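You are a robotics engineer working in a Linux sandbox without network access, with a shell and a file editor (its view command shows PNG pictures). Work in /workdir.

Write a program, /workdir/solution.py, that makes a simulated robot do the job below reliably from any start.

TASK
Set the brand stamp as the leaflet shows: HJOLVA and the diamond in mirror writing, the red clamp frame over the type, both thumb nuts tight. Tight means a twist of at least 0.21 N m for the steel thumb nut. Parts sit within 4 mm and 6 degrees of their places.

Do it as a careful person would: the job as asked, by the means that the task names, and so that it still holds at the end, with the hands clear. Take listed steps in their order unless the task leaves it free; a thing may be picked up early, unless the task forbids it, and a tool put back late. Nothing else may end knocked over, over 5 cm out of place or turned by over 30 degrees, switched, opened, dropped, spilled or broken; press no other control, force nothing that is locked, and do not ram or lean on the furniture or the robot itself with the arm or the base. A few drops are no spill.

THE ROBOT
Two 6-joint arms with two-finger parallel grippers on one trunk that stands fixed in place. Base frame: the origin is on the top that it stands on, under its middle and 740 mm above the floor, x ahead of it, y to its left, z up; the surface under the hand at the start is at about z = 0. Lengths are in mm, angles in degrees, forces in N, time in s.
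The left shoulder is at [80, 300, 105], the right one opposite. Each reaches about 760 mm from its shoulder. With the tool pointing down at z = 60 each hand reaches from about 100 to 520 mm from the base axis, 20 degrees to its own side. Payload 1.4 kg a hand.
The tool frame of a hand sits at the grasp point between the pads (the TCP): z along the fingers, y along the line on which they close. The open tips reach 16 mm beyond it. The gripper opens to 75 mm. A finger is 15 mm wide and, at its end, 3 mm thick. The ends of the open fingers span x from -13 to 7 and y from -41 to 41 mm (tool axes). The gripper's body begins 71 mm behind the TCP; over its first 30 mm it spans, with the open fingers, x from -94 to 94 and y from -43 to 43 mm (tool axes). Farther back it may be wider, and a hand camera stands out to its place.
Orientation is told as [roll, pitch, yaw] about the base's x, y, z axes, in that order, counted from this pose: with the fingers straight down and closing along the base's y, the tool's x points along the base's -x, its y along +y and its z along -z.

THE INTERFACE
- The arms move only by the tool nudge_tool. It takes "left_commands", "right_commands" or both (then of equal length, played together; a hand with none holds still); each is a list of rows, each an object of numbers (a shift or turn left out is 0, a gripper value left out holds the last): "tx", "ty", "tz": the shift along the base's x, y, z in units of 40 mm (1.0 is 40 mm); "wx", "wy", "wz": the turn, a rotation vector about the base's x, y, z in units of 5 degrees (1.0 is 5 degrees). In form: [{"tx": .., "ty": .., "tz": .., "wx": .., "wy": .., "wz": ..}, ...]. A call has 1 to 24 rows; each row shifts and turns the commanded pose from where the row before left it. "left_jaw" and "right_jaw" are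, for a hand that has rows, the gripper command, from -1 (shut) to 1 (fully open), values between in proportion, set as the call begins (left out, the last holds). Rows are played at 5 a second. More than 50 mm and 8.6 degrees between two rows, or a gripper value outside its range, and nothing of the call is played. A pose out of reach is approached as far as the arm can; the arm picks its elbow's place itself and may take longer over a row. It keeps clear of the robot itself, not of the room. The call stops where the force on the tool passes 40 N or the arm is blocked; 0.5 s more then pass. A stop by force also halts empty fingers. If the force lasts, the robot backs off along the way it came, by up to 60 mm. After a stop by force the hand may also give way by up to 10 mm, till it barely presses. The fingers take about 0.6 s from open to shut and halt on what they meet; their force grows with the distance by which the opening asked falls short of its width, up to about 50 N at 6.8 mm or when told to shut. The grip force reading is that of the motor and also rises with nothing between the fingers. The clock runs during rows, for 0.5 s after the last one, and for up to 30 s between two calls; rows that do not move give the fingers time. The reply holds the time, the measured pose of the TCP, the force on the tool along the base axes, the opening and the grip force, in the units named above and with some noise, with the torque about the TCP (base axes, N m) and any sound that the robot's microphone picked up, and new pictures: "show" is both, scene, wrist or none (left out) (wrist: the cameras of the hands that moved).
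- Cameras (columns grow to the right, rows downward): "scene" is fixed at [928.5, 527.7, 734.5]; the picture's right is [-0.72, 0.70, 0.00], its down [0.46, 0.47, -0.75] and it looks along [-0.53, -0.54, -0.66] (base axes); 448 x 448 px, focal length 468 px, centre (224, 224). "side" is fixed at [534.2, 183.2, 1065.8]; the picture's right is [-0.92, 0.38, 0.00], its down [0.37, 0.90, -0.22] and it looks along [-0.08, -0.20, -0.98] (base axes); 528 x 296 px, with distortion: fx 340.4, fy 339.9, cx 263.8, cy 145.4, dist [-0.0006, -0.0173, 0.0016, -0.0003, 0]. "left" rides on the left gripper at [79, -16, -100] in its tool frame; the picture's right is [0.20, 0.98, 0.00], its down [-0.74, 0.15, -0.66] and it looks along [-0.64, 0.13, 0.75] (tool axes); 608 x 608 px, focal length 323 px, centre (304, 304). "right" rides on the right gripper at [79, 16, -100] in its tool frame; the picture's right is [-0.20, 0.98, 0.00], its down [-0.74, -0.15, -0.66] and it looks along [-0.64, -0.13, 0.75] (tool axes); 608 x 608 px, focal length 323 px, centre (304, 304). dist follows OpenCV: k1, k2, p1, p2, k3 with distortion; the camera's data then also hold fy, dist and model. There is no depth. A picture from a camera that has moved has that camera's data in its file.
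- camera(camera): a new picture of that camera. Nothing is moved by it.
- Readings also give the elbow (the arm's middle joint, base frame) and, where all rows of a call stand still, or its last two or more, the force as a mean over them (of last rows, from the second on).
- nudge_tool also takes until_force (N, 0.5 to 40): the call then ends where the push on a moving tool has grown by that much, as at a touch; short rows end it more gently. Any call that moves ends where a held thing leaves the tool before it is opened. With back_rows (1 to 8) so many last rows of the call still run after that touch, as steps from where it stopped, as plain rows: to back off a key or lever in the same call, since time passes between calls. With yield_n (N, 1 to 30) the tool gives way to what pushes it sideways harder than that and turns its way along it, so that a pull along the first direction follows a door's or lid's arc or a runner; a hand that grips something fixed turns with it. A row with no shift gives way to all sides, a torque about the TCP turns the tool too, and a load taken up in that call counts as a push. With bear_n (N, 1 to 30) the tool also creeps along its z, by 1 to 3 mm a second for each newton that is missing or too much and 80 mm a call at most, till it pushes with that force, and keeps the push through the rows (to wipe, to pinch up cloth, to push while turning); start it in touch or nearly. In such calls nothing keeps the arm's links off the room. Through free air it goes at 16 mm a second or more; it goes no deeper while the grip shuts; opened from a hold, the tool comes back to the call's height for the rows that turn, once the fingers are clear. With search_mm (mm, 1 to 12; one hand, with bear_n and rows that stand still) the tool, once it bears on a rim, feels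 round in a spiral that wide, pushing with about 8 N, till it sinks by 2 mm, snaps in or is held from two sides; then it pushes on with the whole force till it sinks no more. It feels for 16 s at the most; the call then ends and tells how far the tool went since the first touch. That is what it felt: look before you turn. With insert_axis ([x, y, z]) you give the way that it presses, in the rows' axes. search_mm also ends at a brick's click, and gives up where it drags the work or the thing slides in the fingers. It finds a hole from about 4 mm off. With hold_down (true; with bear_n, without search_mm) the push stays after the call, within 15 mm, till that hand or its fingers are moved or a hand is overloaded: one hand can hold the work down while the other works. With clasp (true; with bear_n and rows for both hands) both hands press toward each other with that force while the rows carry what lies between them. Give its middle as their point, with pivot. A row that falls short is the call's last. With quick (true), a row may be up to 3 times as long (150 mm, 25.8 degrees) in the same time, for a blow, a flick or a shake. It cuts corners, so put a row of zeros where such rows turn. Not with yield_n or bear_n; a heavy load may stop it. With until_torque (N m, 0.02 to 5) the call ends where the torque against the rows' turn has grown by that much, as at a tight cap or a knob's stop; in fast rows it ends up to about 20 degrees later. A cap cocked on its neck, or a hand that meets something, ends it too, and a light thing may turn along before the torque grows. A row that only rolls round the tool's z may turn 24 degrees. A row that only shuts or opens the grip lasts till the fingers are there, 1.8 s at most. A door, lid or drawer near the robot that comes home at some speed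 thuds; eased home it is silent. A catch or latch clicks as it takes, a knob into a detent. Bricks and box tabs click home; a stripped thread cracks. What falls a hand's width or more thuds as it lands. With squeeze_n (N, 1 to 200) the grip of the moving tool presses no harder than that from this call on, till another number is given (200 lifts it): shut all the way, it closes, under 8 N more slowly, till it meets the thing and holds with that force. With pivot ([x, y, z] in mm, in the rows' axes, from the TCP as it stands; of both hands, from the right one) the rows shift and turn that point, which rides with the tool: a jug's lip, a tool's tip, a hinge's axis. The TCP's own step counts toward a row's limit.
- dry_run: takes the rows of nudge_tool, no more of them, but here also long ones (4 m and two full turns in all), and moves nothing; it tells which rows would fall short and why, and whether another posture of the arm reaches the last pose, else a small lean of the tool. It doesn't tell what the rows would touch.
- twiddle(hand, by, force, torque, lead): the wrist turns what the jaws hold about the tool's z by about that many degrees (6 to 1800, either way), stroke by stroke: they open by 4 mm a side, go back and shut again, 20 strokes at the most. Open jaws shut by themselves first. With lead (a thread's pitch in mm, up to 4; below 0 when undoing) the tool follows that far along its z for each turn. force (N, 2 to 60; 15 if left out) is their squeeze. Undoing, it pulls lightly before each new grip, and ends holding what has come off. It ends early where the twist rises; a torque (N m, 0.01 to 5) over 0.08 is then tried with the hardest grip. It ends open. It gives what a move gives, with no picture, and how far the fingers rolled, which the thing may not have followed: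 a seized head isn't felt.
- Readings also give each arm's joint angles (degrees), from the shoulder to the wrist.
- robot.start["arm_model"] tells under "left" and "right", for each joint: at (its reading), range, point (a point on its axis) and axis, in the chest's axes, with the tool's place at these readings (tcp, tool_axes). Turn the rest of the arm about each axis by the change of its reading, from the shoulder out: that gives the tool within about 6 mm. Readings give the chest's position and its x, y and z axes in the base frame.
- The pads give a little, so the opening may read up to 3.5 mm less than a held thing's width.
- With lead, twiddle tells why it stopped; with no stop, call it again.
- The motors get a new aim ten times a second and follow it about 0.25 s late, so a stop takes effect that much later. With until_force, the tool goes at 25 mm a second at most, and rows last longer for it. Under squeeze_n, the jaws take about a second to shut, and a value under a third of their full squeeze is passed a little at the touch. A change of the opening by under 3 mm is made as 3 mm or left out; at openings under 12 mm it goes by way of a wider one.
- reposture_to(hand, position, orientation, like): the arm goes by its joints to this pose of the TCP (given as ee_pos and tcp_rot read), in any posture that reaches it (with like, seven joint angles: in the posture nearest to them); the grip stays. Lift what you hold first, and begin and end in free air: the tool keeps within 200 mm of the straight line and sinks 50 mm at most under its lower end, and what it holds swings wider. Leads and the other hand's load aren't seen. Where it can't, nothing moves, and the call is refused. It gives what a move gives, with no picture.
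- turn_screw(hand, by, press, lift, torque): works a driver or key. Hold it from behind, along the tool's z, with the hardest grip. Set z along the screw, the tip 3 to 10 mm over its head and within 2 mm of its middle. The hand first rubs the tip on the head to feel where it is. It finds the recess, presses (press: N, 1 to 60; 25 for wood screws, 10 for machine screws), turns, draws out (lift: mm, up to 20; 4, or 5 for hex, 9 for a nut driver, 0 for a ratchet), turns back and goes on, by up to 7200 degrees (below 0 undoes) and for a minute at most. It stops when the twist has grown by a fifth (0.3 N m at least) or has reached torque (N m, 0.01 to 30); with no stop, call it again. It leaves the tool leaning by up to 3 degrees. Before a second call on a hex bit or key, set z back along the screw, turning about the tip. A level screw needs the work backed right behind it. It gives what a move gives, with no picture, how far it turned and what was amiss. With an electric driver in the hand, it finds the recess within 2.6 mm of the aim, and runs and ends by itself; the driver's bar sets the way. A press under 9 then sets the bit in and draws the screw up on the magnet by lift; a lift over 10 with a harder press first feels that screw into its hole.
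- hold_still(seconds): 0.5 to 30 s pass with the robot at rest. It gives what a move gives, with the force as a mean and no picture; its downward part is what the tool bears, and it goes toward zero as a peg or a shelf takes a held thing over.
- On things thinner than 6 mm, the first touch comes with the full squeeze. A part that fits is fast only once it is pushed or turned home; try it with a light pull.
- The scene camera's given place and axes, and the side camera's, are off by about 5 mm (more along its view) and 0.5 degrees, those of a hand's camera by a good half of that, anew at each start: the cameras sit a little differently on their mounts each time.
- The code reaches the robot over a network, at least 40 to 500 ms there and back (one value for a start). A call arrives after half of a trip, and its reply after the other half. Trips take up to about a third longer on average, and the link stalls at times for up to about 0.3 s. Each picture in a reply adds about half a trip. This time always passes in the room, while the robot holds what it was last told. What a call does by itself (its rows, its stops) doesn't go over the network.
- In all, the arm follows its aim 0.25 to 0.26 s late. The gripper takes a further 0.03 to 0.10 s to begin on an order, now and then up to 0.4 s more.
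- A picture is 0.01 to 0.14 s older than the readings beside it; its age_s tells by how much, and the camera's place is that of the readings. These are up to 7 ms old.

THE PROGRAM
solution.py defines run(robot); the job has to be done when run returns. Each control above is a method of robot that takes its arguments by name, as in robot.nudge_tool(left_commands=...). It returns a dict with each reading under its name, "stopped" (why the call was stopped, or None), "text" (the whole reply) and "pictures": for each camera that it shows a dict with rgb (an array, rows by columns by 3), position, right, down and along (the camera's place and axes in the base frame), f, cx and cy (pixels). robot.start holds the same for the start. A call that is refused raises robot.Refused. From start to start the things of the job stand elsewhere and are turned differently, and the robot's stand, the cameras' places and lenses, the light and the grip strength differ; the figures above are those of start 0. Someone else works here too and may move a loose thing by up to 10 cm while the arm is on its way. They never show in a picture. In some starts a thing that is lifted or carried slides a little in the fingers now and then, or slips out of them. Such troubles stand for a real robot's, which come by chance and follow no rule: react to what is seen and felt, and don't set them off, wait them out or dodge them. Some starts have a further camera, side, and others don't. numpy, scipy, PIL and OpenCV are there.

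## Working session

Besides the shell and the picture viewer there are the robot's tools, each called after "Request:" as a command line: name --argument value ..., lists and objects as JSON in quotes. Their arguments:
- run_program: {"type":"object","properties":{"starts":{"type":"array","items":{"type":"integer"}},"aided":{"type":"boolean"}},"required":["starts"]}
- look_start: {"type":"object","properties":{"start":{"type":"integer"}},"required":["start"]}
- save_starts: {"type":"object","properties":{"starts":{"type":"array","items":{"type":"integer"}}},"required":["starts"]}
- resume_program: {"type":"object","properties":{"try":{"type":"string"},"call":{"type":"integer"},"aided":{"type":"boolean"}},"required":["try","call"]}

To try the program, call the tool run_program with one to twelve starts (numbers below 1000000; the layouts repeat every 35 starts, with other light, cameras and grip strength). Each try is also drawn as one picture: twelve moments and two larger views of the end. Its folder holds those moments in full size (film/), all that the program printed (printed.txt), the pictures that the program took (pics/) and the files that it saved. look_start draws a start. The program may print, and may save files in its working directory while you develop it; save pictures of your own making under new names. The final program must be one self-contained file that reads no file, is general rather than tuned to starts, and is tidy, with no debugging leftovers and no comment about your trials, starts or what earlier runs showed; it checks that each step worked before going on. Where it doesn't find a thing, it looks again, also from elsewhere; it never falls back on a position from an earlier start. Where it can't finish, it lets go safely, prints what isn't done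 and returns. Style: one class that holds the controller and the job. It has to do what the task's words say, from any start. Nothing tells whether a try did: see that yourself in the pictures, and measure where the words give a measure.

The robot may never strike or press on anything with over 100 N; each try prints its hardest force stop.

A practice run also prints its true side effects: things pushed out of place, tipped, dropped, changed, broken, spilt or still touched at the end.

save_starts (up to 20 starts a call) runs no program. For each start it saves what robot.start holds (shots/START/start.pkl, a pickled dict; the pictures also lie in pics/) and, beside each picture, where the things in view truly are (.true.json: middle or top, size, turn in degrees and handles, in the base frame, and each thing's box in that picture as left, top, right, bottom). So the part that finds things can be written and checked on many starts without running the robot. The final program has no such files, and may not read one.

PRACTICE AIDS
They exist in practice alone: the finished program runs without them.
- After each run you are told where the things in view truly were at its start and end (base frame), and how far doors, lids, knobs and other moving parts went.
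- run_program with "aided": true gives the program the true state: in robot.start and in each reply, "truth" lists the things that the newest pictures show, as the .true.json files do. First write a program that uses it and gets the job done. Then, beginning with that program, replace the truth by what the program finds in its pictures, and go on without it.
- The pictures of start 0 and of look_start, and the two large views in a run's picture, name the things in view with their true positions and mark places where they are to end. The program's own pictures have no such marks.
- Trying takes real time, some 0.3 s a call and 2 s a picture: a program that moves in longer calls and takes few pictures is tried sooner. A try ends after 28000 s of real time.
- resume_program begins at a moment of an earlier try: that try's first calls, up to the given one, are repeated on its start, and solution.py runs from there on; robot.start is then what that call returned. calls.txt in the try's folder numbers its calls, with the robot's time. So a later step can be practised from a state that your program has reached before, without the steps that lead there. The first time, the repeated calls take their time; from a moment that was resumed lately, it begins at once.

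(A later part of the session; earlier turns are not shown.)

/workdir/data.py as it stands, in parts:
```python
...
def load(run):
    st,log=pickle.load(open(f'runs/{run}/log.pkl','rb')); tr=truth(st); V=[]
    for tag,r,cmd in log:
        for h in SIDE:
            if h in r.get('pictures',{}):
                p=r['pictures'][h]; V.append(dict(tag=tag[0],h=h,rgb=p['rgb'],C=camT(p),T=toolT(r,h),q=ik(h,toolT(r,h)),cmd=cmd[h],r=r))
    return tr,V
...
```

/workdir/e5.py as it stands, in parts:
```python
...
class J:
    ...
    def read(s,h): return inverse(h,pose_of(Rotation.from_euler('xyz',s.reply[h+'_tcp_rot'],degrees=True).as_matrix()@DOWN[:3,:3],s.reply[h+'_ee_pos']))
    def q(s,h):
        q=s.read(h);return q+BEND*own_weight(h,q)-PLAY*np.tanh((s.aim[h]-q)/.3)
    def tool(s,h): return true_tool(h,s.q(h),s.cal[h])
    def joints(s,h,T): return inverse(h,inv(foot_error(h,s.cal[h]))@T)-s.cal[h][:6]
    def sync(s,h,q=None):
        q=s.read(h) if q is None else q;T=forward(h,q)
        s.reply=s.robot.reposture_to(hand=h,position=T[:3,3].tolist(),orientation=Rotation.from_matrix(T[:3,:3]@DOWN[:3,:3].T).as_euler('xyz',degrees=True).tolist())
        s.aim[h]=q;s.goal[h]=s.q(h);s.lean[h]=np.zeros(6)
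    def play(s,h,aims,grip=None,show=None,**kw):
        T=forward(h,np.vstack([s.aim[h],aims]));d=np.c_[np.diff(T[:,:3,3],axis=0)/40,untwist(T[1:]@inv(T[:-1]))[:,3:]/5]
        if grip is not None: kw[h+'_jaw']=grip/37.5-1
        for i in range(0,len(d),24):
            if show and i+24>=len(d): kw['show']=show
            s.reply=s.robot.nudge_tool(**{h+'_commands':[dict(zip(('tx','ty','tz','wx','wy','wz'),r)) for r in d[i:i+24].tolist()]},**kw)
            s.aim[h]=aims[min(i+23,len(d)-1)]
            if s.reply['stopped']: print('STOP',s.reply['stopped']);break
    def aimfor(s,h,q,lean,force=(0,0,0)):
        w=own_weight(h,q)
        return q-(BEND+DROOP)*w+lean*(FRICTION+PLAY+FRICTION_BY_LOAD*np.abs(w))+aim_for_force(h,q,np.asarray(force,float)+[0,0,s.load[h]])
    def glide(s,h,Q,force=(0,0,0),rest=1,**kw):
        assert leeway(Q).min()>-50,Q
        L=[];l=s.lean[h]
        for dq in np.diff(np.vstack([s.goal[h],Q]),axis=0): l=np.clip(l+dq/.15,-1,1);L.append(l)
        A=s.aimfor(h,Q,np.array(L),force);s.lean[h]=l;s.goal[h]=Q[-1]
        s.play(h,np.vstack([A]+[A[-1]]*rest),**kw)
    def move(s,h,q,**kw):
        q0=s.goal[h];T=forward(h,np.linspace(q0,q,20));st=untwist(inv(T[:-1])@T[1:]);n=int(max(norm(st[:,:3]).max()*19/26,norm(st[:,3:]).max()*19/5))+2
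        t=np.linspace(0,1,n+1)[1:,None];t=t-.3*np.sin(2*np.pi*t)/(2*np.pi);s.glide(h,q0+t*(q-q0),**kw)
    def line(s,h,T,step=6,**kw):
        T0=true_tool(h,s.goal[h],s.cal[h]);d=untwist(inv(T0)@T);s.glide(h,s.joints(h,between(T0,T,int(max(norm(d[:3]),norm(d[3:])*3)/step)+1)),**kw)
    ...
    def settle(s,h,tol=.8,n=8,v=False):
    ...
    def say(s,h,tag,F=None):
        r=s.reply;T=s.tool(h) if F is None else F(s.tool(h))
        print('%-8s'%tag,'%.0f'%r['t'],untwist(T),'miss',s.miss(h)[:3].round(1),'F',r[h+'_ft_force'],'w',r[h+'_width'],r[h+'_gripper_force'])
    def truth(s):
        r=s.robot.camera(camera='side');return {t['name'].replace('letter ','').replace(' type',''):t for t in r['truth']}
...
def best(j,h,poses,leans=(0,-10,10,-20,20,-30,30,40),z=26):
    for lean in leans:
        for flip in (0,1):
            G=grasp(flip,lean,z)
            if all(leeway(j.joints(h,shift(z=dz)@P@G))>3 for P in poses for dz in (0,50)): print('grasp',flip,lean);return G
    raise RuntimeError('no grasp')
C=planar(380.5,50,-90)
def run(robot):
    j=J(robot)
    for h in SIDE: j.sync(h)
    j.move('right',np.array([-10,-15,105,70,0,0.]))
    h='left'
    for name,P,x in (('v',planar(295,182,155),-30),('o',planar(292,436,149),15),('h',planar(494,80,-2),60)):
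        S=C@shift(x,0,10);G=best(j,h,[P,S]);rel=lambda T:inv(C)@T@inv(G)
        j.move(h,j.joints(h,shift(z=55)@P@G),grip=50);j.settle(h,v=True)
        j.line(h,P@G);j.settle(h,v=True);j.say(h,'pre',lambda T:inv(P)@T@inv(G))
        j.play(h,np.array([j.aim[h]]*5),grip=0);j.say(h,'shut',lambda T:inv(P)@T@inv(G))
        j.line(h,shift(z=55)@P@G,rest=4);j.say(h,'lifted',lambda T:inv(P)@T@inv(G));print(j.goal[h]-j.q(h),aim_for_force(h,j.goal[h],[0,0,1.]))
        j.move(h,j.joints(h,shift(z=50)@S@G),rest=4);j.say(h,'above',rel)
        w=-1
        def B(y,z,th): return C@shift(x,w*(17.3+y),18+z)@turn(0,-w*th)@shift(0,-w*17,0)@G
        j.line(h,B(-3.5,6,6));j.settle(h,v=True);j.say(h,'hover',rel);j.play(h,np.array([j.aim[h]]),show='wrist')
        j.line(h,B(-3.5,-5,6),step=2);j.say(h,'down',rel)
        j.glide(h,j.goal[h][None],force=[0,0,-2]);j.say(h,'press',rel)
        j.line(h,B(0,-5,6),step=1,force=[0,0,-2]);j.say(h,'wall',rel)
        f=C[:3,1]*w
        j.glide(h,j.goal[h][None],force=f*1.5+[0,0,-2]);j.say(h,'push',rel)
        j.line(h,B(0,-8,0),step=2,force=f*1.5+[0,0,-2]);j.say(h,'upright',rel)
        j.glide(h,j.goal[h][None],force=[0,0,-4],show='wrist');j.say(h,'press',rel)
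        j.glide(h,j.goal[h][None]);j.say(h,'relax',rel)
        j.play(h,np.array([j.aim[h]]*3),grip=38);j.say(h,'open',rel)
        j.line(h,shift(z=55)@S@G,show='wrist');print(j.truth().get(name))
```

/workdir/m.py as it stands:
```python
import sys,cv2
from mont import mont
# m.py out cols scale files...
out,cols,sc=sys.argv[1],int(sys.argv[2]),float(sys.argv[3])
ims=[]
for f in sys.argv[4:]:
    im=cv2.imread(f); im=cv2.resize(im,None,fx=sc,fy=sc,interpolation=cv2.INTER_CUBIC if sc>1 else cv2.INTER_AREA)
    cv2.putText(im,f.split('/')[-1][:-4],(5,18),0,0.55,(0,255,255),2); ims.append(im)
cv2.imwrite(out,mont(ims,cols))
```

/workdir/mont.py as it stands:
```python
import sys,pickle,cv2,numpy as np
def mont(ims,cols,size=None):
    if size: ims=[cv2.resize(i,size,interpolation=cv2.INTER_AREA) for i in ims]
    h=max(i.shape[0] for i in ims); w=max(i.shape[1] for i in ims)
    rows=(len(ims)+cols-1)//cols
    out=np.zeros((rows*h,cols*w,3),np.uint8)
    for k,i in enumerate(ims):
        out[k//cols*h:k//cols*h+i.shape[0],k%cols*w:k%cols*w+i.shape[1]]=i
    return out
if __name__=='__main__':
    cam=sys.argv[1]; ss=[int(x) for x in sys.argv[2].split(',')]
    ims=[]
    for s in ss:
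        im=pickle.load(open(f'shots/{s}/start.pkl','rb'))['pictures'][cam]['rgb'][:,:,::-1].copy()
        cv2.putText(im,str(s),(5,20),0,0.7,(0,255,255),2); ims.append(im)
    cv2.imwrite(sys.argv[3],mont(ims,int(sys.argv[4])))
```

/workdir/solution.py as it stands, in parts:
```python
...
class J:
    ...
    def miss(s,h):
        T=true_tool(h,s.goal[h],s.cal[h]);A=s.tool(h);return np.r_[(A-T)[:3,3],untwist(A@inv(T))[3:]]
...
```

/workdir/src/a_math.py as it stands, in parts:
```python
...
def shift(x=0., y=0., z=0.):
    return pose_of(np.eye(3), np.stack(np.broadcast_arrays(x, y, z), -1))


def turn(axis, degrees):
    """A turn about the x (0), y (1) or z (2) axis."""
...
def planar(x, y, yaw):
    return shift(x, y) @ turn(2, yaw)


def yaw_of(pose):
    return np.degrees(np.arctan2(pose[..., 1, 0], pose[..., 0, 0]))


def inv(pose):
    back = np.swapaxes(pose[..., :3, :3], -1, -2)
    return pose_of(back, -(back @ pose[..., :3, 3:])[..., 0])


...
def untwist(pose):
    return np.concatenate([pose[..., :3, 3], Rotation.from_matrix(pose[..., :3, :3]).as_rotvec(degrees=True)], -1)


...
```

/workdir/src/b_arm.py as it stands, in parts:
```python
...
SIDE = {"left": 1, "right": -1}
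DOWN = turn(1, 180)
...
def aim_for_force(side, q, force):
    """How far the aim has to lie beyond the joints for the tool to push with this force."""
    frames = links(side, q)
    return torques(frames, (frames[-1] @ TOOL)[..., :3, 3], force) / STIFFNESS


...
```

```bash
cd /workdir; cat runs/008_start6/printed.txt | cut -c1-170; ls runs/008_start6/pics; rm -f v/a.png; python3 m.py v/a.png 3 0.8 $(ls runs/008_start6/pics/*left.png | tail -9 | head -6)
```

```text
grasp 1 -10
   settle 0 [-0.84  1.64 -1.16  0.34  0.11 -0.03] [-0.06  0.05 -0.41  0.11 -0.26 -0.04]
   settle 1 [-0.62  0.22 -1.6   0.15 -0.08 -0.25] [ 0.15  0.09 -0.47  0.39 -0.18 -0.07]
   settle 0 [-0.75 -1.16 -0.38 -0.27 -0.04 -0.3 ] [ 0.2   0.14 -0.23  0.25  0.2  -0.14]
   settle 1 [ 1.27 -0.09  0.7   0.09  0.07 -0.19] [-0.02 -0.28  0.52 -0.34 -0.09 -0.2 ]
   settle 2 [ 0.99  0.92 -0.48  0.12  0.11  0.07] [-0.21 -0.28  0.21 -0.09 -0.08 -0.13]
   settle 3 [ 0.17  1.34 -1.07  0.16  0.2  -0.01] [-0.19 -0.23 -0.04  0.01 -0.09 -0.19]
   settle 4 [-0.24  0.97  0.02  0.07  0.02  0.  ] [-0.1   0.08 -0.13 -0.01 -0.07 -0.09]
   settle 5 [-0.32  1.   -0.68  0.07  0.02 -0.1 ] [-0.08  0.05 -0.25  0.15 -0.08 -0.17]
   settle 6 [ 2.95 -0.74  1.05 -0.28 -0.64 -0.09] [-0.08  0.13  0.33  0.24 -0.07 -0.16]
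   settle 7 [-0.27 -0.15  0.5   0.04 -0.04 -0.3 ] [ 0.14  0.09  0.   -0.08 -0.08 -0.16]
pre      20 [ 0.17  0.23  0.5  -0.05  0.02 -0.3 ] miss [-0.3 -0.1  0.5] F [3.1, -0.5, -0.1] w 50.0 0.1
shut     22 [ 0.35  0.09  0.6  -0.05  0.03 -0.41] miss [-0.4  0.1  0.6] F [3.0, -0.5, -0.1] w 25.6 58.8
lifted   26 [-1.75 -0.48 50.28 -0.15 -0.01 -0.26] miss [ 1.8 -0.4 -4.7] F [-0.4, 0.4, -3.7] w 25.6 59.4
[ 0.05 -0.57 -0.35  0.9  -0.18 -0.18] [ 0.   -0.17 -0.12  0.47  0.01  0.  ]
above    33 [-34.4    1.56  57.38  -0.03   0.93   0.31] miss [ 1.6  3.9 -2.7] F [-3.1, 1.0, -2.7] w 25.6 59.2
   settle 0 [-5.23  3.64 -2.87  1.15  1.4  -0.12] [ 0.02 -0.24  0.12 -1.67 -0.37 -0.16]
   settle 1 [-0.51  1.12 -2.26  0.16 -0.25 -0.12] [-0.03  0.15 -0.7   0.67 -0.23 -0.19]
   settle 2 [-4.75  3.43 -2.9   0.73  0.9  -0.11] [-0.05  0.13 -0.52 -0.77 -0.21 -0.21]
   settle 3 [-1.96  2.08  0.31  0.51  0.35 -0.12] [-0.04  0.15  0.09 -0.81 -0.26 -0.21]
   settle 4 [ 0.12  0.5   1.35  0.08 -0.21 -0.12] [-0.03  0.2   0.07 -0.14 -0.14 -0.18]
hover    41 [-30.53   3.34  27.14   6.21   0.08  -0.13] miss [0.1 0.5 1.3] F [0.1, -0.3, -3.2] w 25.6 59.2
down     44 [-31.12   0.45  14.84   5.19   0.29   0.08] miss [-2.2  1.   0.1] F [1.3, 2.1, 5.6] w 25.6 58.8
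press    45 [-30.48   0.18  14.48   5.16   0.04   0.09] miss [-2.5  0.5 -0.3] F [0.1, 2.7, 8.2] w 25.6 58.9
wall     47 [-30.49  -0.24  14.77   5.81  -0.3    0.04] miss [0.3 0.7 0. ] F [4.2, 0.4, 3.6] w 25.6 59.2
push     49 [-30.21  -0.21  14.75   5.9   -0.35   0.07] miss [ 0.2  0.4 -0. ] F [4.6, -0.7, 2.6] w 25.6 59.0
upright  52 [-31.1   -0.87  12.9   -0.41  -0.29   0.32] miss [-0.3  1.3  2.9] F [-2.8, 2.3, 2.7] w 25.6 58.7
press    53 [-30.62  -0.42  12.85  -0.25  -0.31   0.14] miss [0.  0.8 2.9] F [-4.3, 1.7, 3.7] w 25.6 59.1
relax    54 [-30.91   0.43  13.24  -0.14  -0.4    0.2 ] miss [0.8 1.1 3.3] F [-3.6, 0.4, -0.1] w 25.6 59.5
open     56 [-31.1    0.69  13.14  -0.14  -0.4    0.22] miss [1.1 1.3 3.2] F [-3.6, 0.8, -0.3] w 37.6 0.1
{'name': 'letter v type', 'centre': [380.0, 81.0, 28.0], 'size': [26.0, 34.0, 36.0], 'yaw': -90.0, 'tilt': 0, 'foot_top_z': [10.0, 46.0]}
grasp 0 0
   settle 0 [-1.94 -0.34 -1.98 -0.36  0.52  0.23] [-0.18 -0.24 -0.2  -0.2  -0.05  0.05]
   settle 1 [-0.83 -0.02 -1.52 -0.05  0.22 -0.23] [-0.07 -0.13 -0.21  0.13 -0.1  -0.29]
   settle 2 [-0.42  0.78 -0.62  0.09  0.14 -0.33] [-0.12 -0.15  0.02  0.08 -0.16 -0.45]
   settle 3 [ 0.41  0.14  0.34  0.48  0.02 -0.45] [ 0.27  0.12  0.01  0.15 -0.39 -0.18]
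   settle 0 [-0.79  0.63 -1.36  0.39  0.13 -0.22] [ 0.02  0.04 -0.32  0.41 -0.39 -0.21]
   settle 1 [ 0.24 -1.41 -1.87 -0.22  0.18 -0.27] [ 0.23 -0.32 -0.15  0.18  0.06 -0.03]
   settle 2 [-0.44 -0.48 -1.44 -0.26  0.13 -0.01] [-0.06 -0.24 -0.13  0.1   0.12 -0.07]
pre      74 [ 0.11  0.8  -1.44  0.29  0.02 -0.01] miss [-0.4 -0.5 -1.4] F [0.7, -0.6, -1.7] w 49.6 0.0
shut     76 [ 0.29  1.42 -1.23  0.49  0.02 -0.  ] miss [-0.9 -0.8 -1.2] F [-1.2, -0.4, -0.1] w 25.6 59.6
lifted   80 [ 1.5   4.6  50.91  1.08 -0.21  0.22] miss [-3.3 -2.7 -4.1] F [-0.4, 0.9, -4.6] w 25.6 59.4
[-0.09 -0.19 -0.75 -0.15  0.18  0.14] [ 0.   -0.17 -0.19 -0.1  -0.22 -0.  ]
above    93 [16.96 -3.57 55.49 -0.86  0.11 -0.23] miss [-3.1 -2.  -4.5] F [-4.4, 6.1, -4.2] w 25.6 59.1
   settle 0 [-2.2  -0.54 -7.42  0.25  0.97 -0.34] [ 0.08 -0.72 -0.49  0.38  0.55 -0.23]
   settle 1 [-1.66  1.13 -6.29  0.61  0.83 -0.12] [ 0.   -0.71 -0.33  0.03  0.18 -0.11]
   settle 2 [-0.39  0.4  -2.56  0.3   0.25  0.28] [ 0.   -0.39  0.02 -0.04 -0.05  0.28]
   settle 3 [-0.43  0.35  0.    0.1  -0.05  0.38] [ 0.03  0.01 -0.04 -0.04 -0.13  0.4 ]
hover    99 [14.58  2.72 25.77  6.05  0.12  0.37] miss [-0.4  0.3  0. ] F [0.2, -0.2, -4.4] w 25.6 58.6
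down     102 [13.96  2.58 14.19  6.    0.06  0.36] miss [-0.5  1.  -0.6] F [-1.3, -0.4, 3.8] w 25.6 59.3
press    103 [12.87  0.85  9.72  5.52  0.38  0.46] miss [-2.   1.9 -5. ] F [0.5, -0.6, 5.3] w 25.6 58.1
wall     105 [13.16  0.84  9.99  5.84  0.26  0.36] miss [ 1.3  1.7 -4.8] F [3.5, -3.2, 0.2] w 25.6 59.5
push     107 [13.54  0.26 10.04  6.17  0.26  0.17] miss [ 0.6  1.3 -4.7] F [6.0, -2.8, 0.1] w 25.6 59.0
upright  109 [12.28 -1.09  7.96 -0.35  0.29  0.24] miss [-0.6  2.6 -2. ] F [-2.8, 4.1, 0.1] w 25.6 59.0
press    111 [13.07 -0.57  7.86 -0.36  0.31  0.15] miss [-0.1  1.8 -2.1] F [-4.0, 3.3, 1.2] w 25.6 59.2
relax    112 [13.4  -0.27  8.43 -0.25  0.29  0.14] miss [ 0.2  1.5 -1.6] F [-2.6, 1.9, -0.5] w 25.6 59.0
open     114 [13.4  -0.27  8.43 -0.25  0.29  0.14] miss [ 0.2  1.5 -1.6] F [-2.0, 1.3, 0.7] w 37.6 0.1
{'name': 'letter o type', 'centre': [380.0, 36.0, 28.0], 'size': [28.0, 34.0, 36.0], 'yaw': -90.0, 'tilt': 0, 'foot_top_z': [10.0, 46.0]}
grasp 0 10
   settle 0 [ 0.14  3.25  0.49  0.2   0.07 -0.04] [-0.29  0.51 -0.88  0.24 -0.09 -0.36]
   settle 1 [ 0.21  2.45  0.69  0.1  -0.02  0.29] [-0.24  0.53 -0.87  0.3  -0.11  0.03]
   settle 2 [ 1.84  1.03  0.54 -0.11 -0.4   0.46] [-0.19  0.36 -0.57  0.59 -0.12  0.25]
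   settle 3 [ 5.92 -2.66 -0.73 -0.46 -1.    0.29] [-0.03 -1.76  3.27 -0.44 -0.09  0.26]
   settle 4 [ 1.12 -0.43 -7.31  0.42  0.61  0.34] [ 0.01 -1.78  1.7  -0.68 -0.15  0.33]
   settle 5 [ 0.75 -0.01  4.19 -0.12 -0.75 -0.  ] [ 0.04  0.83 -0.59  0.48 -0.24  0.  ]
   settle 6 [-1.21  0.19 -2.2   0.11  0.34 -0.05] [ 0.03  0.44 -1.39  0.6   0.06 -0.01]
   settle 7 [ 0.93 -1.23  3.6  -0.36 -0.72 -0.04] [ 0.08  0.7  -0.5   0.6  -0.01  0.04]
   settle end [-0.26 -0.86  2.74 -0.13 -0.24 -0.1 ]
   settle 0 [-1.28 -1.62 -4.06 -0.22  0.31 -0.16] [ 0.12 -0.09 -0.76  0.67  0.34  0.02]
   settle 1 [-0.63 -0.46 -2.5  -0.15  0.22 -0.1 ] [ 0.   -0.04 -0.5   0.42  0.25 -0.06]
   settle 2 [ 0.22  0.12 -0.32 -0.07  0.02  0.03] [-0.05 -0.02 -0.04  0.08  0.07 -0.01]
pre      138 [ 0.2   0.09 -0.32 -0.07  0.01  0.03] miss [ 0.2  0.1 -0.3] F [-0.3, 0.5, -2.7] w 49.6 0.0
shut     140 [ 0.79  1.28 -0.04  0.21 -0.2   0.08] miss [ 0.7  1.1 -0.1] F [-0.4, 0.2, 0.7] w 25.6 59.3
lifted   144 [ 0.05  3.16 50.57  0.58  0.36  0.26] miss [ 0.3  2.8 -4.4] F [-3.2, 2.5, -3.0] w 25.6 59.0
[-0.19  0.11 -1.27  0.59 -0.38  0.01] [ 0.   -0.33 -0.17 -0.01 -0.01  0.  ]
above    150 [60.89 -2.95 50.58 -0.99  0.77 -0.22] miss [-2.4 -1.3 -9.4] F [5.4, -4.2, 0.0] w 25.6 59.1
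   settle 0 [-3.33  2.46 -6.62  0.95  1.13  0.  ] [ 0.03 -0.68 -0.32 -0.47  0.19  0.06]
   settle 1 [-0.94  0.93 -6.42  0.54  0.5   0.01] [ 0.01 -0.59 -0.46  0.32 -0.    0.02]
   settle 2 [-0.26  0.02  0.09 -0.15 -0.2   0.02] [ 0.04  0.31 -0.5   0.44 -0.06  0.05]
hover    154 [60.05  2.96 25.89  6.2  -0.15  0.03] miss [-0.3  0.   0.1] F [1.5, -1.0, -3.3] w 25.6 58.7
down     158 [58.75  0.72 11.54  5.7   0.33 -0.01] miss [-2.2  1.1 -3.2] F [1.0, 1.0, 0.0] w 25.6 59.1
press    159 [58.66  0.66 10.58  5.61  0.32 -0.02] miss [-2.2  1.2 -4.2] F [-1.7, 1.7, 4.0] w 25.6 59.0
wall     161 [58.97  0.38 10.98  5.72  0.31  0.04] miss [ 0.9  0.9 -3.8] F [4.5, -3.9, 3.3] w 25.6 59.0
push     163 [59.37  0.18 11.03  6.06  0.44  0.19] miss [ 0.5  0.4 -3.7] F [5.1, -1.4, 1.0] w 25.6 59.1
upright  166 [58.27 -0.96  9.14 -0.12  0.03  0.28] miss [-0.6  1.7 -0.9] F [-2.2, 3.8, 0.6] w 25.6 58.8
press    167 [59.05 -0.33  8.61 -0.4   0.23  0.14] miss [ 0.2  0.8 -1.4] F [-3.8, 3.4, 3.0] w 25.6 58.9
relax    168 [59.12 -0.29  9.44 -0.32  0.24  0.15] miss [ 0.2  0.7 -0.5] F [-3.6, 3.0, -1.5] w 25.6 59.0
open     170 [59.11 -0.18  9.44 -0.32  0.24  0.15] miss [ 0.3  0.8 -0.5] F [-4.5, 3.2, -0.9] w 37.6 0.1
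{'name': 'letter h type', 'centre': [380.0, -9.0, 28.0], 'size': [25.0, 34.0, 36.0], 'yaw': -90.0, 'tilt': 0, 'foot_top_z': [10.0, 46.0]}
000_left.json
000_left.png
000_right.json
000_right.png
000_scene.json
000_scene.png
000_side.json
000_side.png
029_left.json
029_left.png
037_left.json
037_left.png
040_left.json
040_left.png
042_side.json
042_side.png
065_left.json
065_left.png
073_left.json
073_left.png
076_left.json
076_left.png
078_side.json
078_side.png
101_left.json
101_left.png
108_left.json
108_left.png
112_left.json
112_left.png
113_side.json
113_side.png
```

View /workdir/v/a.png

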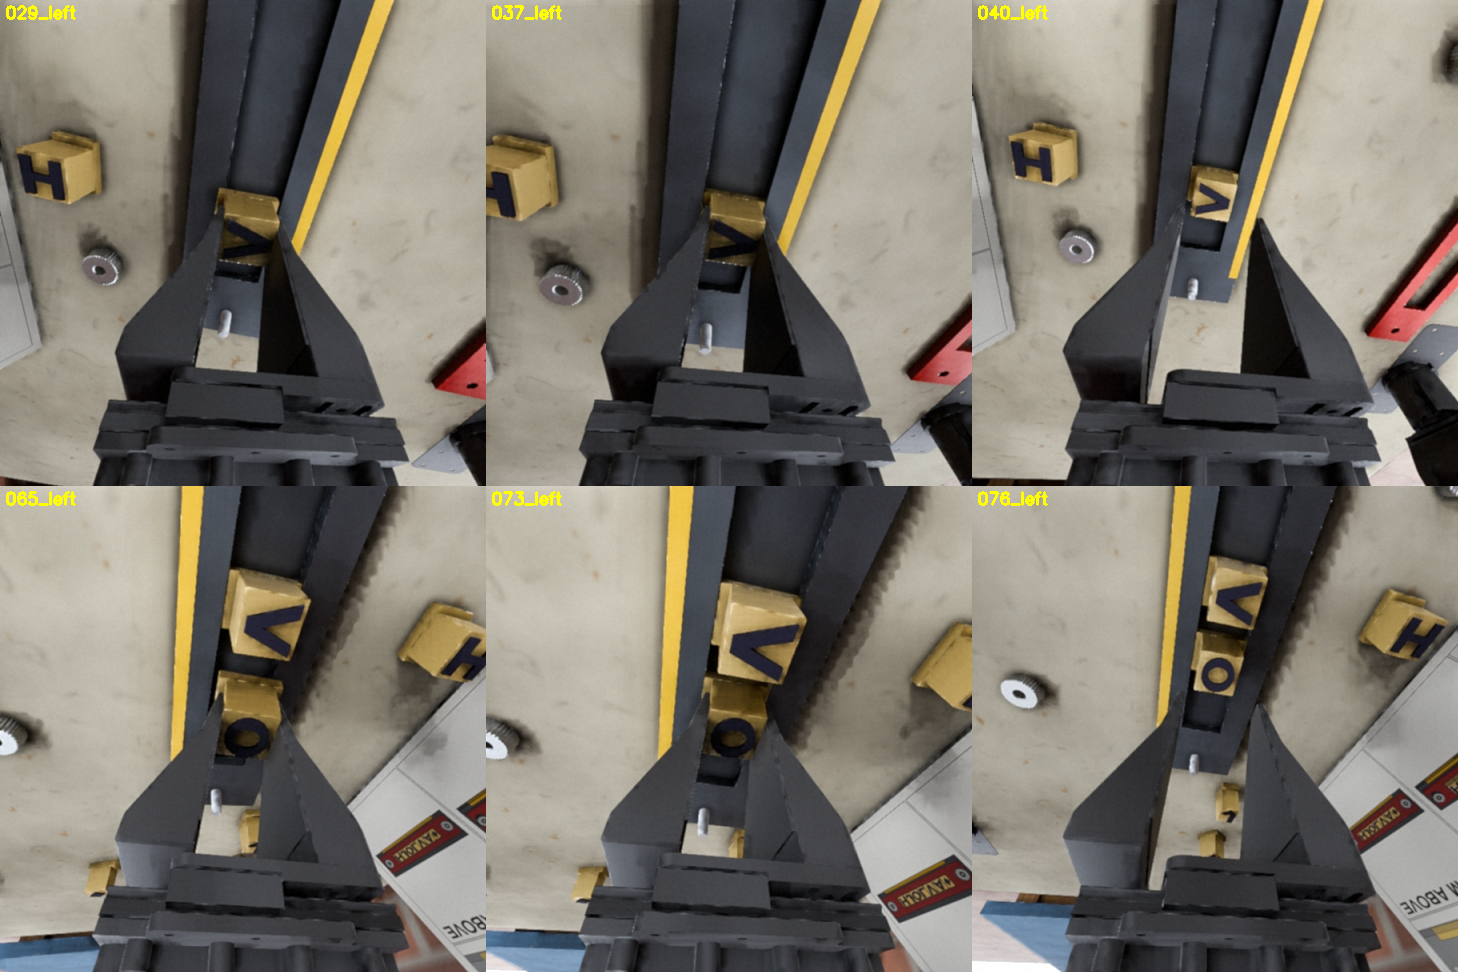

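```bash
cd /workdir; tail -3 runs/008_start6/calls.txt | cut -c1-200; python3 - <<'E'
s=open('e5.py').read();open('jbase.py','w').write(s[:s.index('def run(robot)')])
E
cat > e6.py <<'E'
def run(robot):
    j=J(robot)
    for h in SIDE: j.sync(h)
    h='left'
    P=planar(136,90,-92);S=C@shift(0,0,18);G=best(j,h,[P,S],z=12.5,leans=(0,));rel=lambda T:inv(C)@T@inv(G)
    j.move(h,j.joints(h,shift(z=55)@P@G),grip=75,show='wrist');j.settle(h)
    j.line(h,P@G);j.settle(h);j.say(h,'pre',lambda T:inv(P)@T@inv(G))
    j.play(h,np.array([j.aim[h]]*5),grip=0);j.say(h,'shut',lambda T:inv(P)@T@inv(G))
    j.line(h,shift(z=85)@P@G,rest=4);j.say(h,'lifted',lambda T:inv(P)@T@inv(G));print(j.goal[h]-j.q(h),aim_for_force(h,j.goal[h],[0,0,1.]))
    j.load[h]=2.5
    j.move(h,j.joints(h,shift(z=60)@S@G),rest=4);j.say(h,'above',rel)
    w=-1
    def B(y,z,th,x=0): return C@shift(x,w*y,z)@turn(0,-w*th)@G
    j.line(h,B(4,54,10));j.settle(h,v=True);j.say(h,'hover',rel);j.play(h,np.array([j.aim[h]]),show='wrist')
    j.line(h,B(4,42,10),step=2);j.say(h,'down',rel)
    f=-C[:3,1]*w
    j.line(h,B(0,41,10),step=1,force=[0,0,-1]);j.say(h,'wall',rel)
    j.glide(h,j.goal[h][None],force=f*1.5+[0,0,-2],show='wrist');j.say(h,'push',rel)
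    j.line(h,B(0,37,0),step=2,force=f*.5+[0,0,-2],show='wrist');j.say(h,'level',rel)
    for k in range(3):
        if rel(j.tool(h))[2,3]<35: break
        a=np.linspace(0,4*np.pi,20);A=j.aimfor(h,j.goal[h],0,[0,0,-5])
        j.play(h,np.array([A+aim_for_force(h,j.goal[h],[(k+1)*np.cos(t),(k+1)*np.sin(t),0]) for t in a]+[A]));j.say(h,'wiggle',rel)
    j.line(h,B(0,18,0),step=2,force=[0,0,-3],show='wrist');j.say(h,'down',rel)
    j.glide(h,j.goal[h][None]);j.load[h]=0
    j.play(h,np.array([j.aim[h]]*3),grip=70);j.say(h,'open',rel)
    j.line(h,shift(z=70)@S@G,show='wrist');print(j.truth().get('clamp frame'))
    # nut
    P=planar(482,158,0);S=C@shift(-120,0,0)
    for a in (-45,0,-90,-20):
        G=turn(2,a)@shift(0,0,17.5)@DOWN
        print(a,j.joints(h,P@G),j.joints(h,shift(z=45)@P@G))
    G=turn(2,-45)@shift(0,0,17.5)@DOWN
    j.move(h,j.joints(h,shift(z=45)@P@G),grip=50,show='wrist');j.settle(h)
    j.line(h,P@G);j.settle(h,n=4);j.say(h,'pre',lambda T:inv(P)@T@inv(G))
    j.play(h,np.array([j.aim[h]]*5),grip=0);j.say(h,'shut',lambda T:inv(P)@T@inv(G))
    j.line(h,shift(z=55)@P@G,rest=4);j.say(h,'lifted',lambda T:inv(P)@T@inv(G))
    S=S@turn(2,90);rel=lambda T:inv(S)@T@inv(G)
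    j.move(h,j.joints(h,shift(z=60)@S@G));j.line(h,shift(z=44)@S@G);j.settle(h,v=True,tol=.6);j.say(h,'hover',rel);j.play(h,np.array([j.aim[h]]),show='wrist')
    j.line(h,shift(z=38)@S@G,step=1.5);j.say(h,'down',rel)
    j.glide(h,j.goal[h][None],force=[0,0,-3],show='wrist');j.say(h,'press',rel);print(j.reply['text'][-300:])
    for k in range(2):
        a=np.linspace(0,4*np.pi,20);A=j.aimfor(h,j.goal[h],0,[0,0,-5])
        j.play(h,np.array([A+aim_for_force(h,j.goal[h],[(k+1)*np.cos(t),(k+1)*np.sin(t),0]) for t in a]+[A]));j.say(h,'wiggle',rel)
    j.glide(h,j.goal[h][None],force=[0,0,-2],show='wrist');j.say(h,'press',rel)
    print([t for t in robot.camera(camera='side')['truth'] if 'nut' in t['name']])
    j.reply=robot.twiddle(hand=h,by=360,force=20,torque=.3,lead=1.25);print(j.reply['text']);j.say(h,'twiddle',rel)
    print([t for t in robot.camera(camera='left')['truth'] if 'nut' in t['name']])
E
cat src/a_math.py src/b_arm.py jbase.py e6.py > solution.py
```

```text
87 170.0 s nudge_tool
88 173.1 s nudge_tool
89 173.6 s camera
```

Request:
resume_program --try "008_start6" --call 88 --aided true

```text
start 6: the program ran to its end; ended at 328 s after 41 calls; force stops 0; side effects: none; picture: runs/009_start6/film.png
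truly, at the start (base frame, mm): stamp chase middle [380.0, 50.0, 20.0], turned -90.0 degrees; diamond type middle [266.0, -260.0, 18.0], turned -70.0 degrees; letter a type middle [434.0, -257.0, 18.0], turned 130.0 degrees; letter v type middle [295.0, 182.0, 18.0], turned 155.0 degrees; letter l type middle [332.0, -306.0, 18.0], turned -96.0 degrees; letter o type middle [292.0, 436.0, 18.0], turned 149.0 degrees; letter j type middle [429.0, -143.0, 18.0], turned 175.0 degrees; letter h type middle [494.0, 80.0, 18.0], turned -2.0 degrees; clamp frame middle [136.0, 90.0, 5.0], turned -92.0 degrees; steel thumb nut middle [482.0, 158.0, 6.0], turned -22.0 degrees; steel thumb nut middle [229.0, -32.0, 6.0], turned 117.0 degrees; leaflet middle [638.0, 63.0, 133.0], turned -93.0 degrees; trial roll middle [690.0, -500.0, 49.0], turned -130.0 degrees
truly, at the end (base frame, mm): stamp chase middle [380.0, 50.0, 20.0], turned -90.0 degrees; diamond type middle [266.0, -260.0, 18.0], turned -70.0 degrees; letter a type middle [434.0, -257.0, 18.0], turned 130.0 degrees; letter v type middle [380.0, 81.0, 28.0], turned -90.0 degrees; letter l type middle [332.0, -306.0, 18.0], turned -96.0 degrees; letter o type middle [380.0, 36.0, 28.0], turned -90.0 degrees; letter j type middle [429.0, -143.0, 18.0], turned 175.0 degrees; letter h type middle [380.0, -9.0, 28.0], turned -90.0 degrees; clamp frame middle [380.0, 49.0, 23.0], turned -90.0 degrees; steel thumb nut middle [380.0, 170.0, 40.0], turned 90.0 degrees; steel thumb nut middle [229.0, -32.0, 6.0], turned 117.0 degrees; leaflet middle [638.0, 63.0, 133.0], turned -93.0 degrees; trial roll middle [690.0, -500.0, 49.0], turned -130.0 degrees
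 0.7] F [-7.1, 3.8, -2.2] w 26.8 58.5
   settle 0 [ 0.1  -0.46  0.49 -0.04 -0.45  0.05] [ 0.12  0.35 -0.34  0.41 -0.16  0.17]
hover    242 [ 0.24 -0.48 44.49 -0.04 -0.45  0.05] miss [ 0.1 -0.5  0.5] F [-0.3, 0.1, 0.8] w 26.8 58.7
down     246 [ 0.5  -0.48 37.77  0.03 -0.53  0.04] miss [ 0.3 -0.5 -0.2] F [-0.4, 1.1, 1.5] w 26.8 59.1
press    247 [-0.04 -0.15 34.81  0.14 -0.32  0.04] miss [-0.1 -0.2 -3.2] F [1.3, 0.5, 4.4] w 26.8 59.5
 75.0
right_gripper_force: 0.1
right_joint angles: [-10.5, -15.7, 0.0, 105.9, 69.0, 90.6, -0.5]
right_elbow: [10.0, -290.9, 359.0]
left joints allow a turn about the tool's z of: [100.0, -140.0]
chest position: [0.1, -0.2, 104.9]
chest axes: [[1.0, 0.0, 0.0001], [0.0, 1.0, 0.0], [-0.0001, 0.0, 1.0]]
wiggle   252 [ 0.13  0.33 35.1   0.07 -0.35  0.22] miss [ 0.   0.3 -2.9] F [-1.4, 0.5, 0.4] w 26.8 59.0
wiggle   257 [ 0.23  0.18 35.14  0.01 -0.27  0.23] miss [ 0.1  0.2 -2.9] F [-0.8, 0.1, 1.8] w 26.8 59.0
press    258 [ 0.16 -0.3  35.    0.12 -0.32  0.04] miss [ 0.1 -0.3 -3. ] F [-0.7, 1.7, 3.7] w 26.8 58.8
[{'name': 'steel thumb nut', 'centre': [380.0, 170.0, 40.0], 'size': [28.0, 28.0, 12.0], 'yaw': -22.0, 'tilt': 0, 'foot_top_z': [34.0, 47.0]}, {'name': 'steel thumb nut', 'centre': [229.0, -32.0, 6.0], 'size': [28.0, 28.0, 12.0], 'yaw': 117.0, 'tilt': 0, 'foot_top_z': [0.0, 12.0]}]
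t: 327.3
left_ee_pos: [381.9, 164.9, 51.6]
left_tcp_rot: [-1.2, 0.9, -128.6]
left_ft_force: [2.5, -1.4, 0.5]
left_mean force: [1.56, -1.72, 0.9]
left_ft_torque: [-0.04, 0.05, 0.07]
left_width: 74.8
left_gripper_force: 0.0
left_joint angles: [30.5, 17.7, 0.0, 101.1, 62.2, 91.1, -98.1]
left_elbow: [147.1, 249.1, 356.0]
right_ee_pos: [293.9, -345.5, 177.9]
right_tcp_rot: [-0.8, -20.8, -10.0]
right_ft_force: [-0.4, -0.3, 0.0]
right_mean force: [0.16, 0.27, 0.0]
right_ft_torque: [-0.01, -0.01, -0.02]
right_width: 75.0
right_gripper_force: 0.0
right_joint angles: [-10.5, -15.7, 0.0, 105.9, 69.0, 90.6, -0.5]
right_elbow: [10.0, -290.9, 359.0]
chest position: [0.1, -0.2, 104.9]
chest axes: [[1.0, 0.0, 0.0], [0.0, 1.0, 0.0], [0.0, 0.0, 1.0]]
fingers rolled: 260.0
strokes: 6
twiddle  327 [ -0.92  -0.29  32.87  -0.27   2.39 -81.23] miss [-0.4 -0.7 -5.1] F [2.5, -1.4, 0.5] w 74.8 0.0
[{'name': 'steel thumb nut', 'centre': [380.0, 170.0, 40.0], 'size': [28.0, 28.0, 12.0], 'yaw': 90.0, 'tilt': 0, 'foot_top_z': [34.0, 46.0]}, {'name': 'steel thumb nut', 'centre': [229.0, -32.0, 6.0], 'size': [28.0, 28.0, 12.0], 'yaw': 117.0, 'tilt': 0, 'foot_top_z': [0.0, 12.0]}]
```

```bash
cd /workdir; head -38 runs/009_start6/printed.txt | cut -c1-170; ls runs/009_start6/pics | grep left.png | tr '\n' ' '; rm -f v/a.png; python3 m.py v/a.png 4 0.62 $(ls runs/009_start6/pics/*left.png | tail -12)
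```

```text
grasp 0 0
pre      185 [ 0.34 -0.16  0.18  0.18 -0.3  -0.05] miss [-0.2 -0.2  0.2] F [-0.3, -0.3, 1.6] w 74.6 0.1
shut     187 [-0.41 -0.5  -0.73  0.3   0.1   0.  ] miss [-0.6  0.4 -0.7] F [2.0, -0.2, 4.2] w 53.6 59.1
lifted   191 [-0.11  1.17 81.57  0.18  0.37  0.37] miss [ 1.1 -0.  -3.4] F [0.4, -0.5, -4.3] w 53.6 59.1
[-0.1  -0.45 -0.41  0.56 -0.28  0.27] [ 0.   -0.15 -0.15  0.21  0.1   0.  ]
above    195 [-4.01  2.74 80.74  0.37  0.2   0.23] miss [2.6 4.  2.8] F [-4.2, 4.7, -5.1] w 53.6 59.1
   settle 0 [-0.93 -1.15 -1.54  0.17  0.19 -0.17] [ 0.21 -0.29  0.09 -0.06  0.02  0.03]
   settle 1 [-0.35 -0.52 -1.22  0.06 -0.2   0.06] [ 0.16  0.   -0.32  0.39 -0.21  0.2 ]
hover    199 [ 0.5  -4.28 52.79 10.2   0.07  0.05] miss [-0.3 -0.5 -1.2] F [2.7, -3.8, -0.3] w 53.6 58.7
down     202 [-0.22 -2.8  44.31 10.38 -0.2   0.3 ] miss [1.1 0.3 2.3] F [0.1, 0.0, -0.3] w 53.6 59.3
wall     204 [-0.39  0.7  41.19 10.47  0.05  0.19] miss [0.6 0.4 0.2] F [-3.5, 3.3, -3.4] w 53.6 59.3
push     206 [-1.02  1.77 39.99 10.36  0.15  0.07] miss [ 1.7  1.  -1. ] F [-5.4, 3.8, -2.5] w 53.6 59.1
level    210 [-0.16  0.68 34.05 -0.3  -0.2   0.14] miss [ 0.8  0.2 -3. ] F [-3.9, 2.7, -3.9] w 53.6 59.1
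down     213 [-0.48 -0.39 17.1  -0.6  -0.14  0.08] miss [-0.2  0.5 -0.9] F [0.8, -2.4, 6.8] w 53.6 58.8
open     216 [-0.94 -0.95 17.1  -0.66 -0.2   0.09] miss [-0.8  1.  -0.9] F [0.2, -1.2, 2.8] w 69.6 0.1
{'name': 'clamp frame', 'centre': [379.0, 50.0, 23.0], 'size': [272.0, 54.0, 9.0], 'yaw': -90.0, 'tilt': 0, 'foot_top_z': [18.0, 27.0]}
-45 [-21.69  52.66  53.32  73.33   0.86  25.9 ] [-21.67  53.9   40.78  84.63   0.86  25.92]
0 [-17.7   53.28  52.22  73.83   0.89 -15.11] [-17.68  54.76  39.21  85.36   0.89 -15.09]
-90 [-24.62  45.51  66.09  67.7    0.83  67.97] [-24.6   44.96  56.81  77.53   0.83  68.  ]
-20 [-19.49  54.07  50.75  74.5    0.87   3.1 ] [-19.47  55.92  37.02  86.38   0.87   3.12]
pre      232 [ 0.17 -0.3   0.57  0.14 -0.14  0.05] miss [ 0.1 -0.3  0.6] F [-5.8, 2.2, -0.6] w 49.6 0.0
shut     234 [ 0.14 -0.43  0.48  0.22 -0.07  0.04] miss [ 0.1 -0.5  0.5] F [-6.1, 2.8, 0.0] w 26.8 59.1
lifted   238 [-1.18  0.05 55.7   0.21 -0.07  0.02] miss [-1.2 -0.   0.7] F [-7.1, 3.8, -2.2] w 26.8 58.5
   settle 0 [ 0.1  -0.46  0.49 -0.04 -0.45  0.05] [ 0.12  0.35 -0.34  0.41 -0.16  0.17]
hover    242 [ 0.24 -0.48 44.49 -0.04 -0.45  0.05] miss [ 0.1 -0.5  0.5] F [-0.3, 0.1, 0.8] w 26.8 58.7
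down     246 [ 0.5  -0.48 37.77  0.03 -0.53  0.04] miss [ 0.3 -0.5 -0.2] F [-0.4, 1.1, 1.5] w 26.8 59.1
press    247 [-0.04 -0.15 34.81  0.14 -0.32  0.04] miss [-0.1 -0.2 -3.2] F [1.3, 0.5, 4.4] w 26.8 59.5
 75.0
right_gripper_force: 0.1
right_joint angles: [-10.5, -15.7, 0.0, 105.9, 69.0, 90.6, -0.5]
right_elbow: [10.0, -290.9, 359.0]
left joints allow a turn about the tool's z of: [100.0, -140.0]
chest position: [0.1, -0.2, 104.9]
chest axes: [[1.0, 0.0, 0.0001], [0.0, 1.0, 0.0], [-0.0001, 0.0, 1.0]]
wiggle   252 [ 0.13  0.33 35.1   0.07 -0.35  0.22] miss [ 0.   0.3 -2.9] F [-1.4, 0.5, 0.4] w 26.8 59.0
wiggle   257 [ 0.23  0.18 35.14  0.01 -0.27  0.23] miss [ 0.1  0.2 -2.9] F [-0.8, 0.1, 1.8] w 26.8 59.0
press    258 [ 0.16 -0.3  35.    0.12 -0.32  0.04] miss [ 0.1 -0.3 -3. ] F [-0.7, 1.7, 3.7] w 26.8 58.8
[{'name': 'steel thumb nut', 'centre': [380.0, 170.0, 40.0], 'size': [28.0, 28.0, 12.0], 'yaw': -22.0, 'tilt': 0, 'foot_top_z': [34.0, 47.0]}, {'name': 'steel thumb nut',
113_left.png 116_left.png 127_left.png 131_left.png 132_left.png 133_left.png 137_left.png 139_left.png 152_left.png 154_left.png 158_left.png 162_left.png 
```

View /workdir/v/a.png

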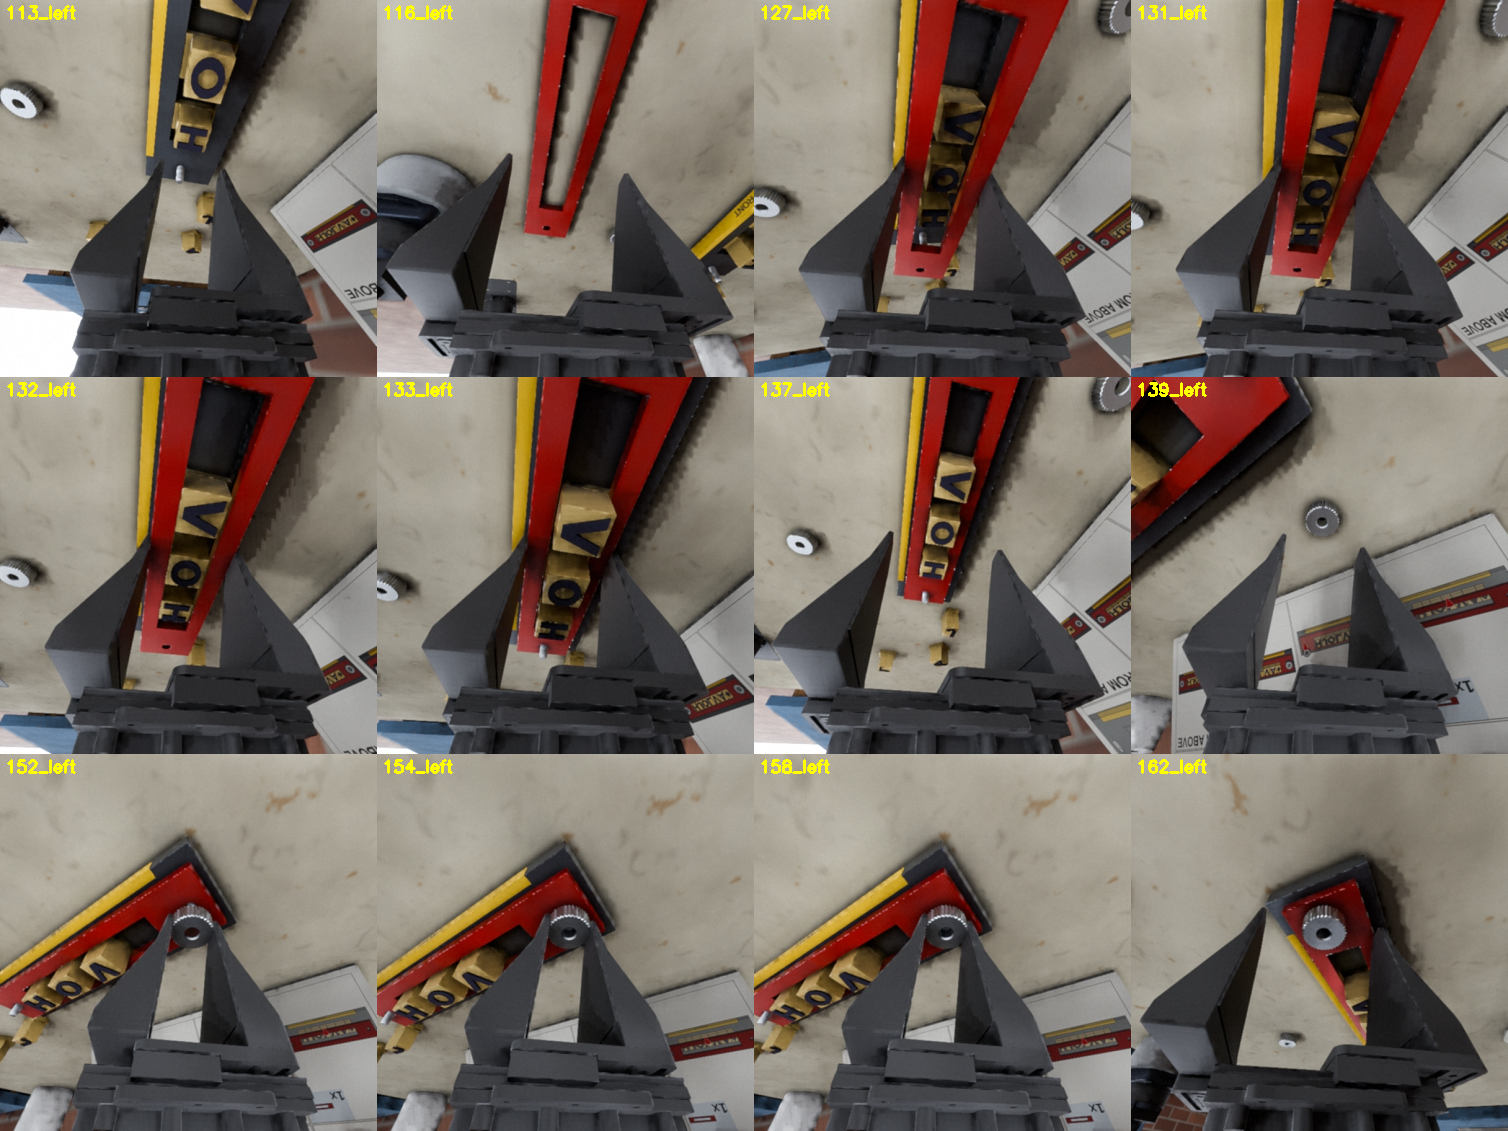

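```bash
cd /workdir; tail -2 runs/009_start6/calls.txt | cut -c1-200
cat > e7.py <<'E'
def run(robot):
    j=J(robot);h='left'
    for k in SIDE: j.sync(k)
    S=C@shift(-120,0,0);z=33.8
    def P(a,z): return S@turn(2,a)@shift(0,0,z+18.5)@DOWN
    A=np.arange(-180,180,5.);Q=j.joints(h,P(A,z));print([(a,round(q[5])) for a,q in zip(A[::6],Q[::6])])
    a0,a1=130,-40
    def arc(a,b,z0,z1,n): return j.joints(h,P(np.linspace(a,b,n+1)[1:],np.linspace(z0,z1,n+1)[1:]))
    cur=yaw_of(inv(S)@j.tool(h)@DOWN);print(cur)
    j.play(h,np.array([j.aim[h]]),grip=40)
    nut=lambda:[(t['foot_top_z'],t['yaw']) for t in robot.camera(camera='left')['truth'] if 'nut' in t['name'] and t['centre'][2]>20]
    rel=lambda T:inv(S)@T@inv(shift(0,0,18.5)@DOWN)
    for k in range(16):
        j.glide(h,arc(cur,a0,z,z,22),grip=38);j.settle(h,tol=1.3,n=2);m=j.miss(h)[:3]
        j.play(h,np.array([j.aim[h]]*4),grip=0,squeeze_n=12);w=j.reply[h+'_width'],j.reply[h+'_gripper_force']
        j.glide(h,arc(a0,a1,z,z-.5,23),until_torque=.25)
        r=j.reply;print(k,'%.0f'%r['t'],m,w,untwist(rel(j.tool(h))),'T',r[h+'_ft_torque'],'lag %.2f'%(j.aim[h]-j.read(h))[5],nut() if k%3==0 or k>9 else '');z=max(z-.5,27);cur=a1
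        if r['stopped']: print(r['text'][-400:]);break
        j.play(h,np.array([j.aim[h]]*1),grip=38)
    print(robot.hold_still(seconds=1)[h+'_ft_torque'],nut())
E
cat src/a_math.py src/b_arm.py jbase.py e7.py > solution.py
```

```text
128 327.3 s twiddle
129 327.7 s camera
```

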